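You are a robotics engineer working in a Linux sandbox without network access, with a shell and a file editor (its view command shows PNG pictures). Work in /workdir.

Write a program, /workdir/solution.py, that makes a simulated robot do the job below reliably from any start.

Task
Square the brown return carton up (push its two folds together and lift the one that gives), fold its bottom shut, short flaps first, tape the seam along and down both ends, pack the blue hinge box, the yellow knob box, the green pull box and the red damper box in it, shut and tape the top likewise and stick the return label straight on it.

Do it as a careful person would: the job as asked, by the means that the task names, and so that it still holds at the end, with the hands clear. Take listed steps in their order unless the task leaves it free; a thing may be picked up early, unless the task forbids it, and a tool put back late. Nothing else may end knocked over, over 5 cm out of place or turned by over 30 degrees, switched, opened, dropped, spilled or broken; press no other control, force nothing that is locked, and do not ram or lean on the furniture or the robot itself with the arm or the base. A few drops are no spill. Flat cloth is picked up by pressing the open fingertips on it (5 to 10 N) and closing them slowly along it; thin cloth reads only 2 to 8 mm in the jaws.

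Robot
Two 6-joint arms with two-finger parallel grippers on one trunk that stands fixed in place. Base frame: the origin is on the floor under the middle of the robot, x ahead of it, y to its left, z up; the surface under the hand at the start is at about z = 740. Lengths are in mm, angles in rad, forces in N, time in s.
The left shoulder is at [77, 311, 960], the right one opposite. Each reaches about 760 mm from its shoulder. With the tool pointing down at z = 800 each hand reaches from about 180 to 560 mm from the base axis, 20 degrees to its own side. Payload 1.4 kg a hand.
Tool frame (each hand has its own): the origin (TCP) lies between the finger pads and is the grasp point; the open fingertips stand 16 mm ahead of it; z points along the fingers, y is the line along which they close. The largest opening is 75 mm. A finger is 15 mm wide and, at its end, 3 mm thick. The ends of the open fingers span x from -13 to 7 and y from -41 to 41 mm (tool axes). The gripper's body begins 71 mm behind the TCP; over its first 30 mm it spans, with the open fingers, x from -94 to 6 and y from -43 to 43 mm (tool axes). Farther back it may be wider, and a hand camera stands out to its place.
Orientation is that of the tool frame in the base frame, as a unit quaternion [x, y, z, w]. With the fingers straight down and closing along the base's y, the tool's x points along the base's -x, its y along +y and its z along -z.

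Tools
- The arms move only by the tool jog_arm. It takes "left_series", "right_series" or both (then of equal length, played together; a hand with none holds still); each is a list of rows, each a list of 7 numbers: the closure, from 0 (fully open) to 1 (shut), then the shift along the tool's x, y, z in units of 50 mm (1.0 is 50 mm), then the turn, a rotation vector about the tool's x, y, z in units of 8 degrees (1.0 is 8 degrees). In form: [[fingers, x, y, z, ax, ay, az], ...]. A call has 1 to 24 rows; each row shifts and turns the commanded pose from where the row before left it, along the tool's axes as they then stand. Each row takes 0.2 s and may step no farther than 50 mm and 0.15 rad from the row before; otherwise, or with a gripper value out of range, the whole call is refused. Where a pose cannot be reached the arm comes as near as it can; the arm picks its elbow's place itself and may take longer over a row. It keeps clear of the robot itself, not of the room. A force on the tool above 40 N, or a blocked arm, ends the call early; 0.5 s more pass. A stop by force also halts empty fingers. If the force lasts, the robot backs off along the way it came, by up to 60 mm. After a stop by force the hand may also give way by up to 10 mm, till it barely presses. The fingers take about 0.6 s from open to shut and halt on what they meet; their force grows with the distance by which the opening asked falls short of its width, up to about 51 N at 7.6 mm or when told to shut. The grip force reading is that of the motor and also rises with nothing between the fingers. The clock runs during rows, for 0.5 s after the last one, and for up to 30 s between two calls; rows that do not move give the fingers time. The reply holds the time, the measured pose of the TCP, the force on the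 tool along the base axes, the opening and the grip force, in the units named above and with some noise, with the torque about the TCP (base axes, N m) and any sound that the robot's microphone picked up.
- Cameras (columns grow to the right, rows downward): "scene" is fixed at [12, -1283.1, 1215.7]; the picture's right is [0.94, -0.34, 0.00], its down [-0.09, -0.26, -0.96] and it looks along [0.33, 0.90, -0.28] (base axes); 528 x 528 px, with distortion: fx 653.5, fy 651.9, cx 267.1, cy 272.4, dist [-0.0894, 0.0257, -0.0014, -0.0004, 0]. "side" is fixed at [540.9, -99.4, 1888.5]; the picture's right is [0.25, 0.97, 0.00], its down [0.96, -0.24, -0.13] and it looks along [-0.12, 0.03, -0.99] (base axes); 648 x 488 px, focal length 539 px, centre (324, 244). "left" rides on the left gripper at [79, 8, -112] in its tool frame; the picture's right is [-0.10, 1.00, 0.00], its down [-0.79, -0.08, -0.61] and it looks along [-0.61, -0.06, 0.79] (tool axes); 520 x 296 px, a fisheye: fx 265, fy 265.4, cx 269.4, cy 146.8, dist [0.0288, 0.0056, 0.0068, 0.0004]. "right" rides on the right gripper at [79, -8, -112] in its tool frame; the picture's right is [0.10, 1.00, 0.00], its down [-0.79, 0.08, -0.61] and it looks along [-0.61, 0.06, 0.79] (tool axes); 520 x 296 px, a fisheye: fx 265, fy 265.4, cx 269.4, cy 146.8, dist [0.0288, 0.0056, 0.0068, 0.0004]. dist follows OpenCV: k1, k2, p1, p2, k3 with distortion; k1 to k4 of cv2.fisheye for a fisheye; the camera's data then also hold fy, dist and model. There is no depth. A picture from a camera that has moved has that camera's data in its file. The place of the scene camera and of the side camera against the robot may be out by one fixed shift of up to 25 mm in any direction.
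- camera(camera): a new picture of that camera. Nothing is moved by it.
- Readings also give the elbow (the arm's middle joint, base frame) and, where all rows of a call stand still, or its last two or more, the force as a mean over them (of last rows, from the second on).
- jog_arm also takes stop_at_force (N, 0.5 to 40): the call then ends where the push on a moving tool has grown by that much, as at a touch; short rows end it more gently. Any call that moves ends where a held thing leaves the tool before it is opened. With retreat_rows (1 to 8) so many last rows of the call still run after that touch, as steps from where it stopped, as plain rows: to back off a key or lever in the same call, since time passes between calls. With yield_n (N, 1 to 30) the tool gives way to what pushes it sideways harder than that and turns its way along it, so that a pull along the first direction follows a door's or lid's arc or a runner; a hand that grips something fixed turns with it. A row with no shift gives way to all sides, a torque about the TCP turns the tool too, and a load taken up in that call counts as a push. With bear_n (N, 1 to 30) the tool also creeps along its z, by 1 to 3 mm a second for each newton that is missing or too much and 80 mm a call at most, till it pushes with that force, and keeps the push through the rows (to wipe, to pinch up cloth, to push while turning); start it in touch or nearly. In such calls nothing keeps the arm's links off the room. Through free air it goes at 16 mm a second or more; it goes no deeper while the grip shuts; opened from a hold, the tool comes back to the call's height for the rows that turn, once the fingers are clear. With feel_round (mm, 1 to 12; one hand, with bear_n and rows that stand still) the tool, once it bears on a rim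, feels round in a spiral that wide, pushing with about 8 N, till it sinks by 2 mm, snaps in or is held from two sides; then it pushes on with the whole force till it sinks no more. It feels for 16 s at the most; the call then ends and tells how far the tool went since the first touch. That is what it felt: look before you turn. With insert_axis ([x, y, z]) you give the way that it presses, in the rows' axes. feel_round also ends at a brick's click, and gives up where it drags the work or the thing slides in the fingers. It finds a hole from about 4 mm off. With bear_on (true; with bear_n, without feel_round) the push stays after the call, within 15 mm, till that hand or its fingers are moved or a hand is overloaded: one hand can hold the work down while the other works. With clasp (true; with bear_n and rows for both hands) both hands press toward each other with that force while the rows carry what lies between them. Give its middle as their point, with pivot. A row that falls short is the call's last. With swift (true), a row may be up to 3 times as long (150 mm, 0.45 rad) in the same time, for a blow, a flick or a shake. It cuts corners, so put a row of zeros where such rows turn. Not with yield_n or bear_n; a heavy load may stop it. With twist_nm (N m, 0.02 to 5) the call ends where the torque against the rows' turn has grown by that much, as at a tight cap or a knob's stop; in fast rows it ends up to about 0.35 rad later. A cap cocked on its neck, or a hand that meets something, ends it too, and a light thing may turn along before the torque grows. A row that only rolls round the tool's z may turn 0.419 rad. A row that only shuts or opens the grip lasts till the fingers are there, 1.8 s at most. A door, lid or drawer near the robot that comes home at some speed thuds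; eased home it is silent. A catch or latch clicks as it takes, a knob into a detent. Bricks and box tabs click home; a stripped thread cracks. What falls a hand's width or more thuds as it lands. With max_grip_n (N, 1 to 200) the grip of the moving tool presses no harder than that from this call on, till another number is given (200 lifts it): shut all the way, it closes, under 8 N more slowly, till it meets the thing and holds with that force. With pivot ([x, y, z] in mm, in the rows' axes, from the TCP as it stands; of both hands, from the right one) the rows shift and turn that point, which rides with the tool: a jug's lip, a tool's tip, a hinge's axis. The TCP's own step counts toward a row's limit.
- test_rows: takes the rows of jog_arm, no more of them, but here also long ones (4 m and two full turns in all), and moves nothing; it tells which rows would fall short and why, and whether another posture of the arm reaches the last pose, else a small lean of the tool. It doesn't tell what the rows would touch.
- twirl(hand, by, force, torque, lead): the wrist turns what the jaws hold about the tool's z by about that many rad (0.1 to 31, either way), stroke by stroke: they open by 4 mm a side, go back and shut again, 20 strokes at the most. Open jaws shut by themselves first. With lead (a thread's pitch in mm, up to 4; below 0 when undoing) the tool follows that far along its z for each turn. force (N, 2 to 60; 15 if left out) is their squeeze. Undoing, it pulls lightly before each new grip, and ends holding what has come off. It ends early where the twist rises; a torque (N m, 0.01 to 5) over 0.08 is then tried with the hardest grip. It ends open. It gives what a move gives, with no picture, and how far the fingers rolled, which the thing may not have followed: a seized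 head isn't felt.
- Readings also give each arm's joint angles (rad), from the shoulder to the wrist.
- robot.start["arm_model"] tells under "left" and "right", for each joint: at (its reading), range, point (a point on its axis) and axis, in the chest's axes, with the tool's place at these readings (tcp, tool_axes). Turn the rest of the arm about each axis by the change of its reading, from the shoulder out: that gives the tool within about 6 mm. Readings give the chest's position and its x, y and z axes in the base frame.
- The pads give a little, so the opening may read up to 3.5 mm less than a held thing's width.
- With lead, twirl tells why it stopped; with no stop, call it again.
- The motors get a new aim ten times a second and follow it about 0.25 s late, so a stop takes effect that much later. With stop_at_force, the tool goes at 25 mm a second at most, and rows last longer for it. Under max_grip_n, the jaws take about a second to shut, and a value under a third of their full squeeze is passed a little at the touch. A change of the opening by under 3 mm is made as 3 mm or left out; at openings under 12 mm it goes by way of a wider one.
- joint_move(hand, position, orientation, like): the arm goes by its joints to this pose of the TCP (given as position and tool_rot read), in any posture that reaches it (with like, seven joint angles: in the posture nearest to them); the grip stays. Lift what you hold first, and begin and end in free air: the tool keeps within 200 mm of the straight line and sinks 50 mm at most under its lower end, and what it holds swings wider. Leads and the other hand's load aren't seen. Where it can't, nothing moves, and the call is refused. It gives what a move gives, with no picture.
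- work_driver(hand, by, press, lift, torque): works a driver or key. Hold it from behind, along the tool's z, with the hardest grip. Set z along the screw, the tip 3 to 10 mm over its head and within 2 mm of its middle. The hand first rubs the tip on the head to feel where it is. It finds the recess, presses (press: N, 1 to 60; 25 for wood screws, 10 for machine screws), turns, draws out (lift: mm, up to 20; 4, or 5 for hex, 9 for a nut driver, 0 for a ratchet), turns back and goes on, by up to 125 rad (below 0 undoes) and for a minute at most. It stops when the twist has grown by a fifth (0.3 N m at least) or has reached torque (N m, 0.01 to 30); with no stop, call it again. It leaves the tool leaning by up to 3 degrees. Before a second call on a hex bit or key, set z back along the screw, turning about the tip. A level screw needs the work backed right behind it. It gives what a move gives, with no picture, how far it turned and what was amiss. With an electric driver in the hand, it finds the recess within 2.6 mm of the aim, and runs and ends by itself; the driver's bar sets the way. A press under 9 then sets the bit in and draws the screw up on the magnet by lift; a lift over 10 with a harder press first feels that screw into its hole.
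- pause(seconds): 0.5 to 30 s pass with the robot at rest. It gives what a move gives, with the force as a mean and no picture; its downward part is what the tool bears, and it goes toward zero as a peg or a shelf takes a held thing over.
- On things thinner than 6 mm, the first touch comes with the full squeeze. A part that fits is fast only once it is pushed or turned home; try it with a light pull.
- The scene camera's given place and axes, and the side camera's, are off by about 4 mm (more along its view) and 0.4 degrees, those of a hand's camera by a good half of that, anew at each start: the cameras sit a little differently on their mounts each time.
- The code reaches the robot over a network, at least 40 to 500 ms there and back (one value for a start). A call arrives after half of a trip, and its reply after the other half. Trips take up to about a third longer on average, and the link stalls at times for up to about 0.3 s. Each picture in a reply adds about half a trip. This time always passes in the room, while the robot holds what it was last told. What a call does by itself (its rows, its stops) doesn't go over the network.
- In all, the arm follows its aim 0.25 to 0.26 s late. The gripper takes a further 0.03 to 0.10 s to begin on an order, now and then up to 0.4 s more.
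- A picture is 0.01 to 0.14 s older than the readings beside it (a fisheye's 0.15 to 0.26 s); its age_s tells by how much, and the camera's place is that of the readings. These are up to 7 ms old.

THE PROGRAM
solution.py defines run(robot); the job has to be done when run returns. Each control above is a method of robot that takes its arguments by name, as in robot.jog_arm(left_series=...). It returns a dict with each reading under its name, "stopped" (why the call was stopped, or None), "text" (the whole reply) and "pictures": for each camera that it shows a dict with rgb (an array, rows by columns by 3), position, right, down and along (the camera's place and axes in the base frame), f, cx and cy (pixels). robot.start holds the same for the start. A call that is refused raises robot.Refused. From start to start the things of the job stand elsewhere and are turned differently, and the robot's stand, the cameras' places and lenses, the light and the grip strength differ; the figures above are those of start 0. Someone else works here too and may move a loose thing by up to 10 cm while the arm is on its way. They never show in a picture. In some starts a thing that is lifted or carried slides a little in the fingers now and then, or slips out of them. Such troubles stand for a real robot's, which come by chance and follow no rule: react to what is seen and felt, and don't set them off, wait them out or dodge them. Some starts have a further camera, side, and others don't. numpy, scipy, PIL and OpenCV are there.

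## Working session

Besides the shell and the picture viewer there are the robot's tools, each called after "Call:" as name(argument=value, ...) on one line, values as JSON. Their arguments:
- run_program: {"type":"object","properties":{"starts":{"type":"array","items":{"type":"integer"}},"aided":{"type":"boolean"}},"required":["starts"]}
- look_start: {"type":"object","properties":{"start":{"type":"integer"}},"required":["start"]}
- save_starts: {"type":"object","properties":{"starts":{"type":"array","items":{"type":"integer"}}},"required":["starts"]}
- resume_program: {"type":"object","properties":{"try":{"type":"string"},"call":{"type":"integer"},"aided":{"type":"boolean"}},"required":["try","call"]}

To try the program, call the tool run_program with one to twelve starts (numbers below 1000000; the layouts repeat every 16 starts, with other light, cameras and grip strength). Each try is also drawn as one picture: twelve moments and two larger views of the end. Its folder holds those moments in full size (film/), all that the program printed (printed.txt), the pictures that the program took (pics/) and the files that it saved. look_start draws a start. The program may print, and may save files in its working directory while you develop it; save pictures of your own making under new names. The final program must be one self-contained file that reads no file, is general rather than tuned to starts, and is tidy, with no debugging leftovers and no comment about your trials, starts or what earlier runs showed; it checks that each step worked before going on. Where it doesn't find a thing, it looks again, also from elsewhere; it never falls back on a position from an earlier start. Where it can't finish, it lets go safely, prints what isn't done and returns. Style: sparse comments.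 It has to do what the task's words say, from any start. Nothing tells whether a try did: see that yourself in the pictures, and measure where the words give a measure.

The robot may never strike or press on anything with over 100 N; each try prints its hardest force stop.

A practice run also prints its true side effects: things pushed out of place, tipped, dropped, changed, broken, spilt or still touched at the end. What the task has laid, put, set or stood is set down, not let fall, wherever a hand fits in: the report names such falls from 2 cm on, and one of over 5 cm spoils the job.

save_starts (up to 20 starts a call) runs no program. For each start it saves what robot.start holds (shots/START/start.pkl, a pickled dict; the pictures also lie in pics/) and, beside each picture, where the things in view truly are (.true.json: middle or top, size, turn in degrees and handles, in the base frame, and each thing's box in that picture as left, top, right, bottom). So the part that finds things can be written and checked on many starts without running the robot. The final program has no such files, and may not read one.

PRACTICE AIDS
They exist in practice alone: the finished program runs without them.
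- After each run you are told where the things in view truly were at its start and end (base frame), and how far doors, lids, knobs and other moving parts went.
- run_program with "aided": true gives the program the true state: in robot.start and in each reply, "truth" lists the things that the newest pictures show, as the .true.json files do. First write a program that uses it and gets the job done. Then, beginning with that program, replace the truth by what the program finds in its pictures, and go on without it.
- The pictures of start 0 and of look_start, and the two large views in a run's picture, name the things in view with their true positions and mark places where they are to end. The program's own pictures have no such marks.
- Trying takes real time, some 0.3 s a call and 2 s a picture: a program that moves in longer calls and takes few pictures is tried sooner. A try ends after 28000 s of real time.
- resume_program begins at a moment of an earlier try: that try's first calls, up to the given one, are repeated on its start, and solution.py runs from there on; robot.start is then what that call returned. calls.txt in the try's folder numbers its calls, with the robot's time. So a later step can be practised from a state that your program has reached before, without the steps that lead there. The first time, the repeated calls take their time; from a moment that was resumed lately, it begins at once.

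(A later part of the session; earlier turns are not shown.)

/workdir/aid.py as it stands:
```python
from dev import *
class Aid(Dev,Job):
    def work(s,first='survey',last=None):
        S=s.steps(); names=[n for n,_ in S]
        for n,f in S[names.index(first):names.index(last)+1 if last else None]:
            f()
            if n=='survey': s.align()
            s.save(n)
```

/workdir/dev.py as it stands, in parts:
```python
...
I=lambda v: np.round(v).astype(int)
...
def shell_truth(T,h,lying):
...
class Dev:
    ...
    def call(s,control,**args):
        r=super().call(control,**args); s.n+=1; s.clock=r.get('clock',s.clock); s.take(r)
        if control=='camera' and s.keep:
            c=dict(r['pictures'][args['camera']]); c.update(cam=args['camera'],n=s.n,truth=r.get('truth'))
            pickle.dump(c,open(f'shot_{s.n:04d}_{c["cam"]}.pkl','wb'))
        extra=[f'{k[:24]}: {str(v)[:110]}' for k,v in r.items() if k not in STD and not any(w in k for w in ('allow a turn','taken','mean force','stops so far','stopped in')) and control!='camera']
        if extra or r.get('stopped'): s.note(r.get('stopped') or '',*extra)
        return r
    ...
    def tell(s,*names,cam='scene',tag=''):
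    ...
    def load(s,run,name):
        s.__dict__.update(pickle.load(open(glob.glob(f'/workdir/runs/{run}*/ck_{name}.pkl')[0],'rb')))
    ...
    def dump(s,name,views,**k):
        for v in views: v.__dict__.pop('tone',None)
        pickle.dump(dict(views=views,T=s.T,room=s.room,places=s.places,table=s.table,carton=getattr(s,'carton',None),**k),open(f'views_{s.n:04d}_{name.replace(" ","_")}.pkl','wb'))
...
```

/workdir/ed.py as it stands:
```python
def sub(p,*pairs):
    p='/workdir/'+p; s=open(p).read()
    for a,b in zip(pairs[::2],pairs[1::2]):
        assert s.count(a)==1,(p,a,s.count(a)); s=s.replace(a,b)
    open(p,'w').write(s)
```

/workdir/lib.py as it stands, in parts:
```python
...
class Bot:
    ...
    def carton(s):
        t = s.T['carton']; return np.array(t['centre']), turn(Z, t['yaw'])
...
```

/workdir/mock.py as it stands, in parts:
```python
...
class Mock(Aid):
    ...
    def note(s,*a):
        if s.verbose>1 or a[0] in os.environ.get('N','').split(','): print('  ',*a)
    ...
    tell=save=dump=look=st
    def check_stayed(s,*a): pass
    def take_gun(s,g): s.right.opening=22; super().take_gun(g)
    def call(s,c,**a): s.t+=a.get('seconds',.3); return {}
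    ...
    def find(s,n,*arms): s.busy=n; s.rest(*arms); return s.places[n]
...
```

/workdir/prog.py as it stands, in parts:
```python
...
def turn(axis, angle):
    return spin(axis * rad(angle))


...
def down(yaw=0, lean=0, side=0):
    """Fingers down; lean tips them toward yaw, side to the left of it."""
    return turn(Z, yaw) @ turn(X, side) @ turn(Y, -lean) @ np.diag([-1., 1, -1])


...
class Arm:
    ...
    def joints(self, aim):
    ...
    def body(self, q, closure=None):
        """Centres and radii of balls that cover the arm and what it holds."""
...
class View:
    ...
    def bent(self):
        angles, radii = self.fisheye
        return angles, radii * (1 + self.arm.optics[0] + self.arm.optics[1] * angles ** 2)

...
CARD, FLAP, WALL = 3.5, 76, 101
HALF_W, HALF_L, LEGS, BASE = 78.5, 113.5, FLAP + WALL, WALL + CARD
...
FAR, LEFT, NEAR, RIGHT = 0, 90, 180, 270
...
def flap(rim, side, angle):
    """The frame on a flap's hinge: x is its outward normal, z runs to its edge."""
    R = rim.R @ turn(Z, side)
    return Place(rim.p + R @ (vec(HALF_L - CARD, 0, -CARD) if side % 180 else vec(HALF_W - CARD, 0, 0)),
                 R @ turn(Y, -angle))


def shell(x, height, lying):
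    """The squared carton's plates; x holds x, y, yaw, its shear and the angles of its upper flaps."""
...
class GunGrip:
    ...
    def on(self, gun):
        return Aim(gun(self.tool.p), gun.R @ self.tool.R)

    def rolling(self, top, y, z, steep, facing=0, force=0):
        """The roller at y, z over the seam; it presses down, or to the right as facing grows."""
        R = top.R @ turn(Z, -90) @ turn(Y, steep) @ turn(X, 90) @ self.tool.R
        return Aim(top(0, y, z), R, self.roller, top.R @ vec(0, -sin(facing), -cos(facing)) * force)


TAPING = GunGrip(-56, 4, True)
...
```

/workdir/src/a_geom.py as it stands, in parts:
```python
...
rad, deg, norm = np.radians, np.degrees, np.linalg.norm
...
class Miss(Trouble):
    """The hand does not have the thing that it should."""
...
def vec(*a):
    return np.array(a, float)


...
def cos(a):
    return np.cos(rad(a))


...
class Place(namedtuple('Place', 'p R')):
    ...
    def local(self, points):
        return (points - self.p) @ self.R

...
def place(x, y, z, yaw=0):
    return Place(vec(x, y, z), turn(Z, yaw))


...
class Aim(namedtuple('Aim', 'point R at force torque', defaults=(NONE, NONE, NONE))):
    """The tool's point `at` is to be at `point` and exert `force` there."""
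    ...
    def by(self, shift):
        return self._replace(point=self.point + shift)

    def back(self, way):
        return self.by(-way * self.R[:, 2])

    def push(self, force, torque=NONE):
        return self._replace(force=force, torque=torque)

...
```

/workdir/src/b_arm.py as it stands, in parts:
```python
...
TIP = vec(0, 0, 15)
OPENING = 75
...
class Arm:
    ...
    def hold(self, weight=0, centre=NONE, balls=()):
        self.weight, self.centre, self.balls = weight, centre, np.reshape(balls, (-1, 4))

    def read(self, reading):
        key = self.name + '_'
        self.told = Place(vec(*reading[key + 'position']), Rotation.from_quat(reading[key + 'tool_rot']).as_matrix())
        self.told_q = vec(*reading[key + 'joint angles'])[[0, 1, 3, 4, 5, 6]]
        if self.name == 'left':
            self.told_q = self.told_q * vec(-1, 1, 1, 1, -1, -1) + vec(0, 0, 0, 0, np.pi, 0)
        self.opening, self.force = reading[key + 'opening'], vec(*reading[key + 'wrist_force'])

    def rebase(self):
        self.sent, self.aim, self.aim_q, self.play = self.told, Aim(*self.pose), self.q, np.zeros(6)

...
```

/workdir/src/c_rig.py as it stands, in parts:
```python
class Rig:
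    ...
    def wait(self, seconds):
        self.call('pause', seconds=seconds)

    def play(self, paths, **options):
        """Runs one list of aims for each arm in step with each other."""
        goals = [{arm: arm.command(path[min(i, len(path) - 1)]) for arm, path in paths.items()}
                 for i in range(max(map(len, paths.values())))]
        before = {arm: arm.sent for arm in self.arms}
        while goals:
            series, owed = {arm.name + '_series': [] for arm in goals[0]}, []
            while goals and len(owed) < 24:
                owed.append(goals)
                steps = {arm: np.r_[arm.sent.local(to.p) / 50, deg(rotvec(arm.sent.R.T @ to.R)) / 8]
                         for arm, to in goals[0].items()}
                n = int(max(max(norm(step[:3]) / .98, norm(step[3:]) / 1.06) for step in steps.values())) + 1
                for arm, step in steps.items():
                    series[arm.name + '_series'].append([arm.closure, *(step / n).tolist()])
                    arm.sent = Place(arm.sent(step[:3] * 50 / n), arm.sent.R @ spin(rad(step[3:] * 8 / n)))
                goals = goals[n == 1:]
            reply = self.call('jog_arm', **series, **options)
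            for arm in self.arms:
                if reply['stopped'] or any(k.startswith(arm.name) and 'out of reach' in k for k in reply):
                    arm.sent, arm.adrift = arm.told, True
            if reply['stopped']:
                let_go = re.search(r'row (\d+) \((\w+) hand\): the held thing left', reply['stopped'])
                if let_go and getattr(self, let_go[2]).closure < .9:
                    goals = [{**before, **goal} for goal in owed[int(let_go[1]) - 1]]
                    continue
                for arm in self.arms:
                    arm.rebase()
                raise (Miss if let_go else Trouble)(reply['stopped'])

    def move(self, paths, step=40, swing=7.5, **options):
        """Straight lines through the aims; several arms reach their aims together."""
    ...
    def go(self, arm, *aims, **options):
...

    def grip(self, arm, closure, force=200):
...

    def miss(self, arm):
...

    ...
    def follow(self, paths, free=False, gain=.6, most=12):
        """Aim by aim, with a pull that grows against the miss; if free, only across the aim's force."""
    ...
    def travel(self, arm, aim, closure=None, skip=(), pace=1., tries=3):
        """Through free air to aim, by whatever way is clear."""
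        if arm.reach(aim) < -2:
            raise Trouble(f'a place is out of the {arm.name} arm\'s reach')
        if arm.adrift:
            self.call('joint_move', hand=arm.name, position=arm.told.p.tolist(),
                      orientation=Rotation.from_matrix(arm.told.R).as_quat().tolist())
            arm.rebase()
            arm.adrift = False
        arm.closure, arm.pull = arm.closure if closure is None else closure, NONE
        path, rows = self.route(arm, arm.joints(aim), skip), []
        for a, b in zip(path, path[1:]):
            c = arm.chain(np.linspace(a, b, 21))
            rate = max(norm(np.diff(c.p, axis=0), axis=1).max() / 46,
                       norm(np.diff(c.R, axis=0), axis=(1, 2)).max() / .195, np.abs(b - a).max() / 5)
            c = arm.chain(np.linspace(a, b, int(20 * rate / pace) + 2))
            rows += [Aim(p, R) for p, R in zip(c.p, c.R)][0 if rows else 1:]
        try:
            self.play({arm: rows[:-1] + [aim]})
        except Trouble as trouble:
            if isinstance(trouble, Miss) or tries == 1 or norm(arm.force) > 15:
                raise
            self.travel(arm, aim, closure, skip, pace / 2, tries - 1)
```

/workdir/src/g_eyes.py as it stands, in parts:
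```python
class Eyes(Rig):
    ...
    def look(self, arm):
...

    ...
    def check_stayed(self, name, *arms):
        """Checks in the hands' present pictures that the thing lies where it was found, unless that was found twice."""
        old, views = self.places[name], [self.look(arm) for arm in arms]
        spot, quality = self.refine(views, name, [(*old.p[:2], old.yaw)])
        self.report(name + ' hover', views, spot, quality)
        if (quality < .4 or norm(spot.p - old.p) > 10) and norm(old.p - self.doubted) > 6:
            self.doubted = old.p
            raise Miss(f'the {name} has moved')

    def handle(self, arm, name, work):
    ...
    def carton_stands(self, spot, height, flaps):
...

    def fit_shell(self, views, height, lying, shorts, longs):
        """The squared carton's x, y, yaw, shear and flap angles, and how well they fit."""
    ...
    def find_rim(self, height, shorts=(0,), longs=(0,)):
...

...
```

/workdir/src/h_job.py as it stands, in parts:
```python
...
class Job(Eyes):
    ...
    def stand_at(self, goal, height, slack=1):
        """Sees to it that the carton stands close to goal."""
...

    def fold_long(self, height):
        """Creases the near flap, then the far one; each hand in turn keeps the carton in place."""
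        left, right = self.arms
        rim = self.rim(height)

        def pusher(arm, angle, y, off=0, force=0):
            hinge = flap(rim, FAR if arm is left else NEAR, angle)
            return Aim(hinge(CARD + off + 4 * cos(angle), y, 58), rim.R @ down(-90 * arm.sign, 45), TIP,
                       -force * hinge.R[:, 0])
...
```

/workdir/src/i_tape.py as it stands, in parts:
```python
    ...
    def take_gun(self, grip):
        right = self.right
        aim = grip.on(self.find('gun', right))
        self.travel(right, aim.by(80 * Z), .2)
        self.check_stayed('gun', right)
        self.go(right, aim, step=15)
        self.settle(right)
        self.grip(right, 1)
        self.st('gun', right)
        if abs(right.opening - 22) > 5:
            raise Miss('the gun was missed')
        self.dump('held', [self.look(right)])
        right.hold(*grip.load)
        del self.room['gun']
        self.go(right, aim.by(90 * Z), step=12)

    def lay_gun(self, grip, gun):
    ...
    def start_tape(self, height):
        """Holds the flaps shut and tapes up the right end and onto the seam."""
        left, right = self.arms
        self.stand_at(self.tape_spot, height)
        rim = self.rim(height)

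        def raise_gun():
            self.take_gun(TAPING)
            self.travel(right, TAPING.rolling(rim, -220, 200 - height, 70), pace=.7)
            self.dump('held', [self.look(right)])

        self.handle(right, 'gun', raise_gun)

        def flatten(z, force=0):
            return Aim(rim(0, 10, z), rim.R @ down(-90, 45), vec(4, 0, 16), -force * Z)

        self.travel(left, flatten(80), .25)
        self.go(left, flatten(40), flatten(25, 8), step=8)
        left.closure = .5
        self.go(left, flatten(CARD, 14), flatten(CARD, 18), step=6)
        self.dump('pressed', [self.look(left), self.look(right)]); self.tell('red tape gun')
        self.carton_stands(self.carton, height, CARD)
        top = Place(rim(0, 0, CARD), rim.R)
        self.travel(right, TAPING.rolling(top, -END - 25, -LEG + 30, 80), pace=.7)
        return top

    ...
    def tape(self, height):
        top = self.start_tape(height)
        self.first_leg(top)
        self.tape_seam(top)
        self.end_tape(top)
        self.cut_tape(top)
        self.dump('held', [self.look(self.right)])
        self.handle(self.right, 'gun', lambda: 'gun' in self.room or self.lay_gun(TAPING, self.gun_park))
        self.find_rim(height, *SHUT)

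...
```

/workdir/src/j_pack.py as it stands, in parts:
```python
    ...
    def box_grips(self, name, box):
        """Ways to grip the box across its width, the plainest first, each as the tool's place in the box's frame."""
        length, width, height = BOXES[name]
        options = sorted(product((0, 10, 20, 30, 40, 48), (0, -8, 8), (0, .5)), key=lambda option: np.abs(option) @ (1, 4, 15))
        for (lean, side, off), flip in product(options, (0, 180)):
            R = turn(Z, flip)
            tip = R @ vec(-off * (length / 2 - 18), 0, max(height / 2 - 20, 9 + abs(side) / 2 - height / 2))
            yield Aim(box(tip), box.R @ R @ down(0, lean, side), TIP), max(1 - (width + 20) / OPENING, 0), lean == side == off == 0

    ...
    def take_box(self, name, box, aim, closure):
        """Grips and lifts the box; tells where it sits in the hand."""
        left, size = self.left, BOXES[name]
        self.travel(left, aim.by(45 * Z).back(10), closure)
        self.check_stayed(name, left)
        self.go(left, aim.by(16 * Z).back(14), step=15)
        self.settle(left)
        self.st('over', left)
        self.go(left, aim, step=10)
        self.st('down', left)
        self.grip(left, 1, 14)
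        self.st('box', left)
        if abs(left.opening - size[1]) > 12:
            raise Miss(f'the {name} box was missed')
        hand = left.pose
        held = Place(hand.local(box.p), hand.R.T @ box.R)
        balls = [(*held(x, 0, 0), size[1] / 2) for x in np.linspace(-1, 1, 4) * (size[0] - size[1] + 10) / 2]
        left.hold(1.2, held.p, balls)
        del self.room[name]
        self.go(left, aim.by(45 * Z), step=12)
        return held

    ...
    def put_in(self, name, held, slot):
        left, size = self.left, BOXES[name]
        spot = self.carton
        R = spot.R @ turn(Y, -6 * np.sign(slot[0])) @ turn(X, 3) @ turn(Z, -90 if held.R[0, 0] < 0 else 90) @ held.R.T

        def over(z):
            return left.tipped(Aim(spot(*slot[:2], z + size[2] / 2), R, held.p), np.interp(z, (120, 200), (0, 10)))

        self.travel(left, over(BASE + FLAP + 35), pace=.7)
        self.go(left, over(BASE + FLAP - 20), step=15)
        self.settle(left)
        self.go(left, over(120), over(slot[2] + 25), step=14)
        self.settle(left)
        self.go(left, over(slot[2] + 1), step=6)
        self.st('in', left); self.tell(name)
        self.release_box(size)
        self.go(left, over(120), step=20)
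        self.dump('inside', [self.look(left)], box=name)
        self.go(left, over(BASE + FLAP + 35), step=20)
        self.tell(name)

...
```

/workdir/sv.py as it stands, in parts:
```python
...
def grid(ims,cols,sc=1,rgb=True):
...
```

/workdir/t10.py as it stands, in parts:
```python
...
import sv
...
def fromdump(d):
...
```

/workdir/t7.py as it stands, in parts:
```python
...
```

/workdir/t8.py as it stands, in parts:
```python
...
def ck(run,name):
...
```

```bash
cd /workdir && cat > t13.py <<'E'
from t8 import *
b=ck('087_start44','open'); L=b.left; spot=PACK_SPOT
pl=shell(np.r_[spot.p[:2],spot.yaw,0,0,0,0,0],BASE,False); W=np.array([(1-u-v,u,v) for u in np.linspace(0,1,40) for v in np.linspace(0,1,40)]); P=W@pl
for y in (12,6,0):
  for tilt in (0,3,6,9):
    o=''
    for name in ('green','blue'):
      size=BOXES[name]; slot=SLOTS[name]; G=[]
      R=spot.R@turn(Y,-6*np.sign(slot[0]))@turn(X,tilt)@down(-90)
      for z in (slot[2],40,80,120):
        a=Aim(spot(slot[0],y,z+max(size[2]-20,9)),R,TIP); q=L.joints(a); c,r=L.body(q,.3)
        G.append([[(cdist(c[k],P[i:i+2].reshape(-1,3)).min(1)-r[k]).min() for i in (1,3,5,7)] for k in (slice(0,10),slice(20,None))])
      G=np.min(G,0); o+=f' {name} link {I(G[0].min())} hand(F,L,N,R) {I(G[1])}'
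    print(y,tilt,o)
E
python3 t13.py
```

```text
12 0  green link 2 hand(F,L,N,R) [46  1  7 31] blue link 2 hand(F,L,N,R) [ 9  1 44 31]
12 3  green link -8 hand(F,L,N,R) [47  8  7 25] blue link -2 hand(F,L,N,R) [ 9  8 45 25]
12 6  green link -19 hand(F,L,N,R) [47 15  6 20] blue link -9 hand(F,L,N,R) [ 8 15 45 20]
12 9  green link -30 hand(F,L,N,R) [47 23  6 13] blue link -19 hand(F,L,N,R) [ 8 23 45 15]
6 0  green link -3 hand(F,L,N,R) [46  7  7 25] blue link 2 hand(F,L,N,R) [ 9  7 44 25]
6 3  green link -14 hand(F,L,N,R) [47 14  7 19] blue link -3 hand(F,L,N,R) [ 9 14 45 19]
6 6  green link -25 hand(F,L,N,R) [47 21  6 14] blue link -13 hand(F,L,N,R) [ 8 21 45 14]
6 9  green link -36 hand(F,L,N,R) [47 29  6  7] blue link -21 hand(F,L,N,R) [ 8 29 45  9]
0 0  green link -9 hand(F,L,N,R) [46 13  7 19] blue link 2 hand(F,L,N,R) [ 9 13 44 19]
0 3  green link -19 hand(F,L,N,R) [47 20  7 13] blue link -6 hand(F,L,N,R) [ 9 20 45 13]
0 6  green link -30 hand(F,L,N,R) [47 27  6  8] blue link -15 hand(F,L,N,R) [ 8 27 45  8]
0 9  green link -34 hand(F,L,N,R) [47 35  6  2] blue link -21 hand(F,L,N,R) [ 8 35 45  3]
```

```bash
cd /workdir && rm -f v/a.png; cat > t13.py <<'E'
from t10 import *
ims=[]
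for st in (35,44):
  for f in sorted(glob.glob(f'runs/087_start{st}/views_*_held.pkl')):
    d=pickle.load(open(f,'rb')); v=d['views'][0]; t=d['T']['red tape gun']; print(f[-22:],I(t['centre']),t['yaw'],t['tilt'])
    ims.append(v.rgb[::-1,::-1])
sv.grid(ims,4,.72)
E
python3 t13.py
```

```text
35/views_0134_held.pkl [ 515 -154  769] 10.4 0
35/views_0369_held.pkl [ 347 -365  769] -79.6 0
35/views_0374_held.pkl [ 456 -299 1101] -79.6 92
35/views_0483_held.pkl [ 422  169 1108] -84.6 91
35/views_1090_held.pkl [ 348 -360  769] -79.6 0
35/views_1095_held.pkl [ 476 -302 1098] -75.6 92
35/views_1204_held.pkl [ 413  168 1035] -80.6 92
35/views_1282_held.pkl [ 349 -362  769] -79.6 0
44/views_0134_held.pkl [ 534 -206  770] 23.0 0
44/views_0369_held.pkl [ 349 -401  769] -79.0 0
44/views_0373_held.pkl [ 465 -308 1097] -76.0 93
44/views_0482_held.pkl [ 414  162 1104] -82.0 92
44/views_1132_held.pkl [ 353 -409  769] -79.0 0
44/views_1136_held.pkl [ 465 -300 1099] -75.0 93
44/views_1244_held.pkl [ 407  166 1027] -79.0 92
44/views_1323_held.pkl [ 353 -412  769] -78.0 0
```

View /workdir/v/a.png

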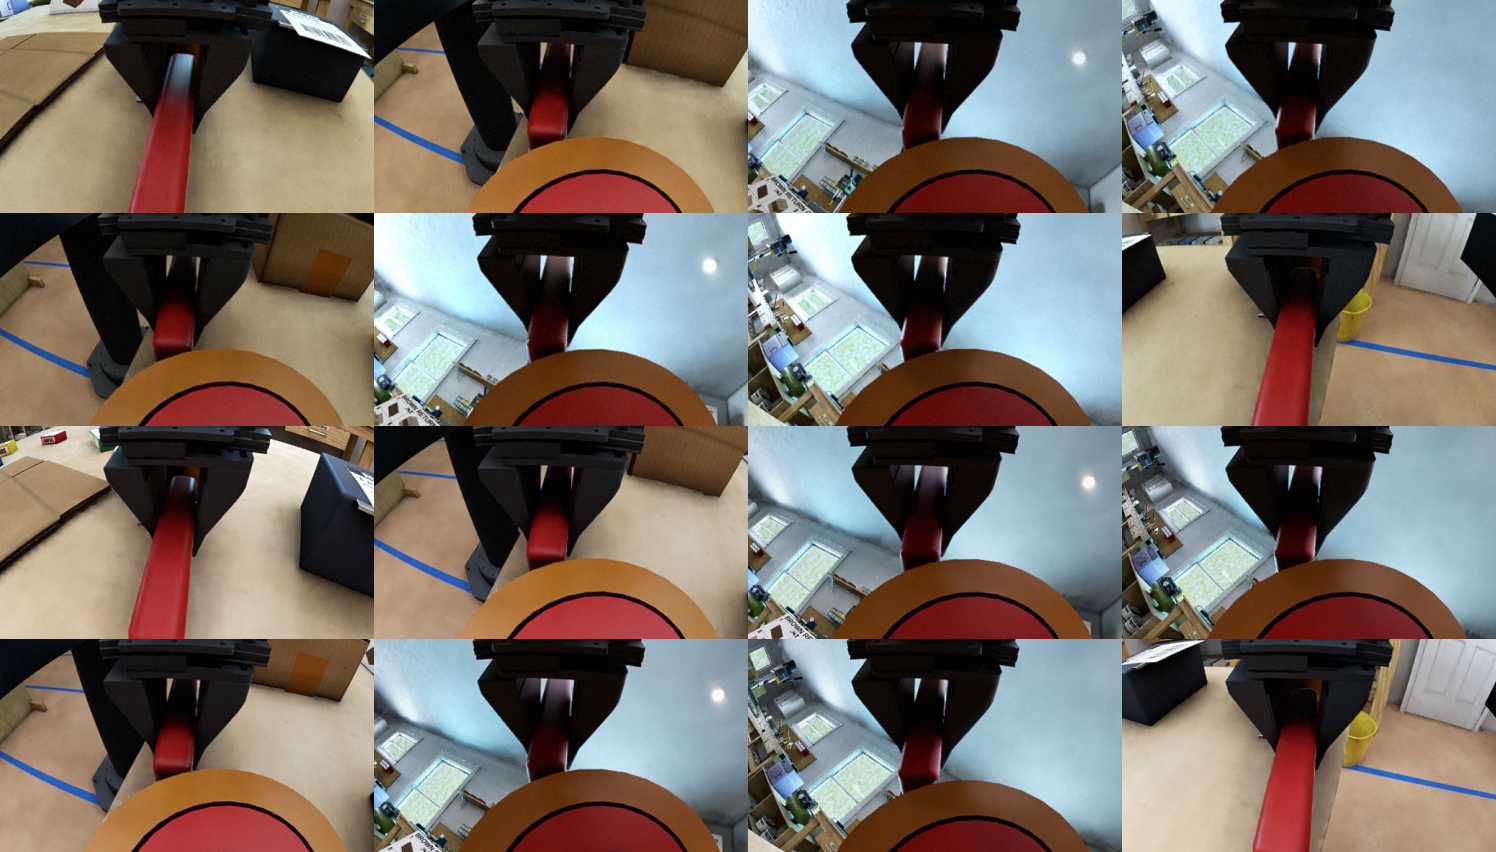

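```bash
cd /workdir && python3 - <<'E'
from ed import sub
sub('src/a_geom.py','''    def push(self, force''','''    def carried(self, old, new):
        return self._replace(point=new(old.local(self.point)), R=new.R @ old.R.T @ self.R)

    def push(self, force''')
sub('src/c_rig.py',
'''    def play(self, paths, **options):''','''    def resync(self, arm):
        """After a stop the motors' aim is not known; this sets it to where the arm is."""
        if arm.adrift:
            told = arm.told
            self.call('joint_move', hand=arm.name, position=told.p.tolist(),
                      orientation=Rotation.from_matrix(told.R).as_quat().tolist())
            arm.sent, arm.adrift = told, False

    def play(self, paths, **options):''',
'''                if let_go and getattr(self, let_go[2]).closure < .9:
''','''                if let_go and not getattr(self, let_go[2]).laden:
                    for arm in self.arms:
                        self.resync(arm)
''',
'''            self.call('joint_move', hand=arm.name, position=arm.told.p.tolist(),
                      orientation=Rotation.from_matrix(arm.told.R).as_quat().tolist())
            arm.rebase()
            arm.adrift = False
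''','''            self.resync(arm)
            arm.rebase()
''')
sub('src/b_arm.py','''        self.weight, self.centre, self.balls = weight, centre, np.reshape(balls, (-1, 4))
''','''        self.weight, self.centre, self.balls = weight, centre, np.reshape(balls, (-1, 4))
        self.laden = weight > 0
''')
sub('src/g_eyes.py',
'''        if (quality < .4 or norm(spot.p - old.p) > 10) and norm(old.p - self.doubted) > 6:
            self.doubted = old.p
            raise Miss(f'the {name} has moved')
''','''        if quality > .4 and norm(spot.p - old.p) < 10:
            return spot
        if norm(old.p - self.doubted) > 6:
            self.doubted = old.p
            raise Miss(f'the {name} has moved')
        return old
''')
sub('src/j_pack.py','''        self.check_stayed(name, left)
''','''        seen = self.check_stayed(name, left)
        box, aim = seen, aim.carried(box, seen)
''',"max(1 - (width + 20) / OPENING, 0)","max(1 - (width + 24) / OPENING, 0)","@ turn(X, 3) @","@ turn(X, 1) @")
sub('src/i_tape.py','''        aim = grip.on(self.find('gun', right))
        self.travel(right, aim.by(80 * Z), .2)
        self.check_stayed('gun', right)
''','''        self.travel(right, grip.on(self.find('gun', right)).by(80 * Z), .2)
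        aim = grip.on(self.check_stayed('gun', right))
''',
'''        self.dump('held', [self.look(right)])
        right.hold(*grip.load)
        del self.room['gun']
        self.go(right, aim.by(90 * Z), step=12)
''','''        hub = self.hub()
        right.hold(*grip.load)
        del self.room['gun']
        self.go(right, aim.by(90 * Z), step=12)
        return hub

    def hub(self):
        """Where the right camera sees the red hub of the held gun."""
        tone = self.look(self.right).tone[:100]
        return tone[..., 1] - tone[..., 2] > .4
''',
'''            self.take_gun(TAPING)
            self.travel(right, TAPING.rolling(rim, -220, 200 - height, 70), pace=.7)
            self.dump('held', [self.look(right)])
''','''            hub = self.take_gun(TAPING)
            self.travel(right, TAPING.rolling(rim, -220, 200 - height, 70), pace=.7)
            change = (hub ^ self.hub()).sum() / (hub.sum() + 1)
            self.note('hub', hub.sum(), round(change, 2))
            if change > .3:
                self.lay_gun(TAPING, self.gun_park)
                raise Miss('the gun slid in the fingers')
''',
'''        self.dump('pressed', [self.look(left), self.look(right)]); self.tell('red tape gun')
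''','''        self.st('flattened', left); self.tell('red tape gun')
        if self.miss(left)[2] < -14:
            self.go(left, flatten(CARD), flatten(80), step=10)
            self.lay_gun(TAPING, self.gun_park)
            raise Miss('the flaps do not go down')
''',
"        self.dump('held', [self.look(self.right)])\n","")
s=open('src/h_job.py').read(); a=s.index('    def fold_long')
s=s[:a]+'''    def long_pusher(self, arm, height, angle, y, off=0, force=0):
        hinge = flap(self.rim(height), FAR if arm is self.left else NEAR, angle)
        return Aim(hinge(CARD + off + 4 * cos(angle), y, 58), self.carton.R @ down(-90 * arm.sign, 45), TIP, -force * hinge.R[:, 0])

    def crease_long(self, height):
        """Folds the near flap and bends the far one in; each hand in turn keeps the carton in place."""
        left, right = self.arms
        rim = self.rim(height)

        def pinch(angle, moment=0):
            hinge = flap(rim, FAR, angle)
            return Aim(hinge(CARD / 2, 78, 48), hinge.R @ down(-90, 55), torque=-moment * rim.R[:, 1])

        astride = Aim(rim(HALF_W - 12, 66, -1), rim.R @ down(-90, 50), vec(6, 0, 16))
        self.travel(left, astride.by(rim.R @ vec(7, 20, 100)), .5)
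        self.travel(right, self.long_pusher(right, height, 0, -45, 45), 1)
        self.go(left, astride.by(rim.R @ vec(7, 12, 40)), astride.by(7 * rim.R[:, 0]).push(-1.5 * Z), step=12)
        left.closure = 1 - 26 / OPENING
        self.move({left: [astride.push(-1.5 * Z)], right: [self.long_pusher(right, height, 0, -45, 2)]}, step=10)
        self.follow({left: [astride] * 4})
        self.st('astride', *self.arms); self.tell()
        angles = range(0, 91, 5)
        force = {a: np.interp(a, (0, 10, 30, 60), (0, 7, 7, 5)) for a in angles}
        self.follow({left: [astride.push(-force[a] * cos(a) * rim.R[:, 0]) for a in angles],
                     right: [self.long_pusher(right, height, a, np.interp(a, (50, 90), (-45, -10)), 0, force[a]) for a in angles]},
                    gain=.5)
        self.st('near', *self.arms); self.tell()
        self.move({left: [astride], right: [self.long_pusher(right, height, 90, -10, 0, 14)]})
        self.go(left, pinch(0), step=12)
        self.grip(left, 1)
        self.go(left, *[pinch(a, min(.45, a * .04)) for a in range(0, 71, 10)], step=8, swing=4)
        self.tell()
        self.go(left, pinch(55, .25), pinch(36), step=8, swing=4)
        self.grip(left, .7)
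        self.st('rolled', left); self.tell()
        self.go(left, pinch(36).back(25).by(rim.R @ vec(0, 10, 45)), step=15)
        left.closure = 1
        self.go(left, self.long_pusher(left, height, 30, 65, 25).by(25 * Z), self.long_pusher(left, height, 30, 45, 15))

    def fold_long(self, height):
        """Presses the long flaps down for long enough that they stay well bent."""
        left, right = self.arms
        self.stand_at(self.tape_spot, height, 2.5)
        if self.flaps[::2].min() < 20:
            self.crease_long(height)
        else:
            self.travel(right, self.long_pusher(right, height, 30, -10, 25), 1)
            self.travel(left, self.long_pusher(left, height, 30, 45, 25), 1)
            self.go(right, *[self.long_pusher(right, height, a, -10, 0, max(a - 48, 0) / 3) for a in range(30, 91, 10)], step=8)
        self.go(left, *[self.long_pusher(left, height, a, 45, 0, np.clip((a - 40) / 4, 0, 9)) for a in range(30, 91, 10)], step=8)
        self.st('far', *self.arms); self.tell()
        self.wait(10)
        self.move({arm: [self.long_pusher(arm, height, a, y, off) for a, off in ((90, 0), (75, 0), (60, 3), (40, 25))]
                   for arm, y in ((left, 45), (right, -10))}, step=12)
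        self.move({arm: [arm.aim.back(50)] for arm in self.arms})
        self.carton_stands(self.carton, height, 55)
        self.tell()
        self.find_rim(height, (90,), (52, 33, 0))
'''
open('src/h_job.py','w').write(s)
sub('mock.py',"    def check_stayed(s,*a): pass","    def check_stayed(s,n,*a): return s.places[n]\n    def hub(s): return np.ones(3,bool)","s.right.opening=22; super().take_gun(g)","s.right.opening=22; return super().take_gun(g)")
sub('dev.py',"f'{k[:24]}: {str(v)[:110]}'","f'{k[:70]}: {str(v)[:110]}'")
E
python3 mk.py; ./mm parked taped2 15 14 | head -20; cat > t12.py <<'E'
from t10 import *
from dev import shell_truth
def files(pat='087'): return sorted(glob.glob(f'runs/{pat}*/views_*_rim.pkl'))
def one(f,**k):
    d=pickle.load(open(f,'rb')); b=fromdump(d); h=d['height']; t=shell_truth(d['T'],h,False)
    shorts,longs=d['shorts'],d['longs']
    if len(longs)>1: longs=(52,33,0)
    if len(shorts)*len(longs)==1: return
    x,q=b.fit_shell(d['views'],h,False,shorts,longs)
    return f,x,t,q
if __name__=='__main__':
    for f in files():
        if (r:=one(f)): print(f[9:-8],I(r[1][4:]),I(r[2][4:]),round(r[3],2))
    for f in sorted(glob.glob('runs/087*/views_*_held.pkl'))[:7]:
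        t=pickle.load(open(f,'rb'))['views'][0].tone[:100]; m=t[...,1]-t[...,2]>.4
        if '0134' not in f: print(m.sum(),round((m^last).sum()/last.sum(),2),end='; ')
        last=m
E
python3 t12.py
```

```text
layout 15
 crease_long:1418 l/reach -1 [-22 54 22 76 133 51]
 crease_long:1441 l/reach -9 [-26 59 14 81 128 50]
 fold_long:1458 l/reach -9 [-25 57 14 83 128 51]
 sight_carton:48 l/reach -3 [-21 53 20 82 126 48]
layout 14
 crease_long:1441 l/reach -10 [-26 59 14 81 127 49]
start35/views_0283 [ 2 97  1 52] [ 1 94  0 94] 0.78
start35/views_0348 [56 95 56 95] [53 94 54 94] 0.65
start35/views_0976 [-1 64  0 98] [-2 60  0 94] 0.78
start35/views_1041 [56 93 53 94] [53 87 52 94] 0.76
start37/views_0262 [ 5 62  0 97] [ 2 94  0 94] 0.79
start37/views_0330 [36 94 51 96] [33 93 49 94] 0.64
start41/views_0342 [ 3 63  1 96] [ 0 94  0 93] 0.67
start41/views_0410 [36 94 56 95] [33 93 54 93] 0.61
start44/views_0282 [ 2 55  2 96] [ 1 94  0 93] 0.76
start44/views_0347 [56 95 56 95] [53 94 54 93] 0.66
start44/views_1044 [ 2 91  2 99] [-1 60  0 94] 0.85
start44/views_1109 [55 93 57 95] [52 88 53 94] 0.76
9685 1.84; 9222 0.06; 9215 0.03; 9976 0.1; 9461 0.06; 9496 0.03; 
```

```bash
cd /workdir && ls && wc -l src/*.py
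```

```text
__pycache__
aid.py
cal.py
cal2.py
cal3.py
cal4.py
crop.py
dev.py
dry.py
ed.py
exp_flip2.py
exp_long.py
exp_over.py
exp_square.py
exp_stand.py
exp_tape1.py
exp_tape2.py
flaplib.py
fliplib.py
fr.py
gunlib.py
la
lay.py
lb
lg
lib.py
lib0.py
ll
mk.py
mm
mock.py
ov.py
pics
prog.py
runs
sheet.py
shots
sol_aid.py
solution.py
src
start0
sv.py
t.py
t10.py
t11.py
t12.py
t13.py
t14.py
t2.py
t3.py
t4.py
t5.py
t6.py
t7.py
t8.py
t9.py
tr.py
v
  175 src/a_geom.py
  150 src/b_arm.py
  177 src/c_rig.py
  264 src/d_sight.py
   98 src/e_things.py
  264 src/g_eyes.py
  333 src/h_job.py
  161 src/i_tape.py
  151 src/j_pack.py
  104 src/k_label.py
   29 src/m_work.py
 1906 total
```

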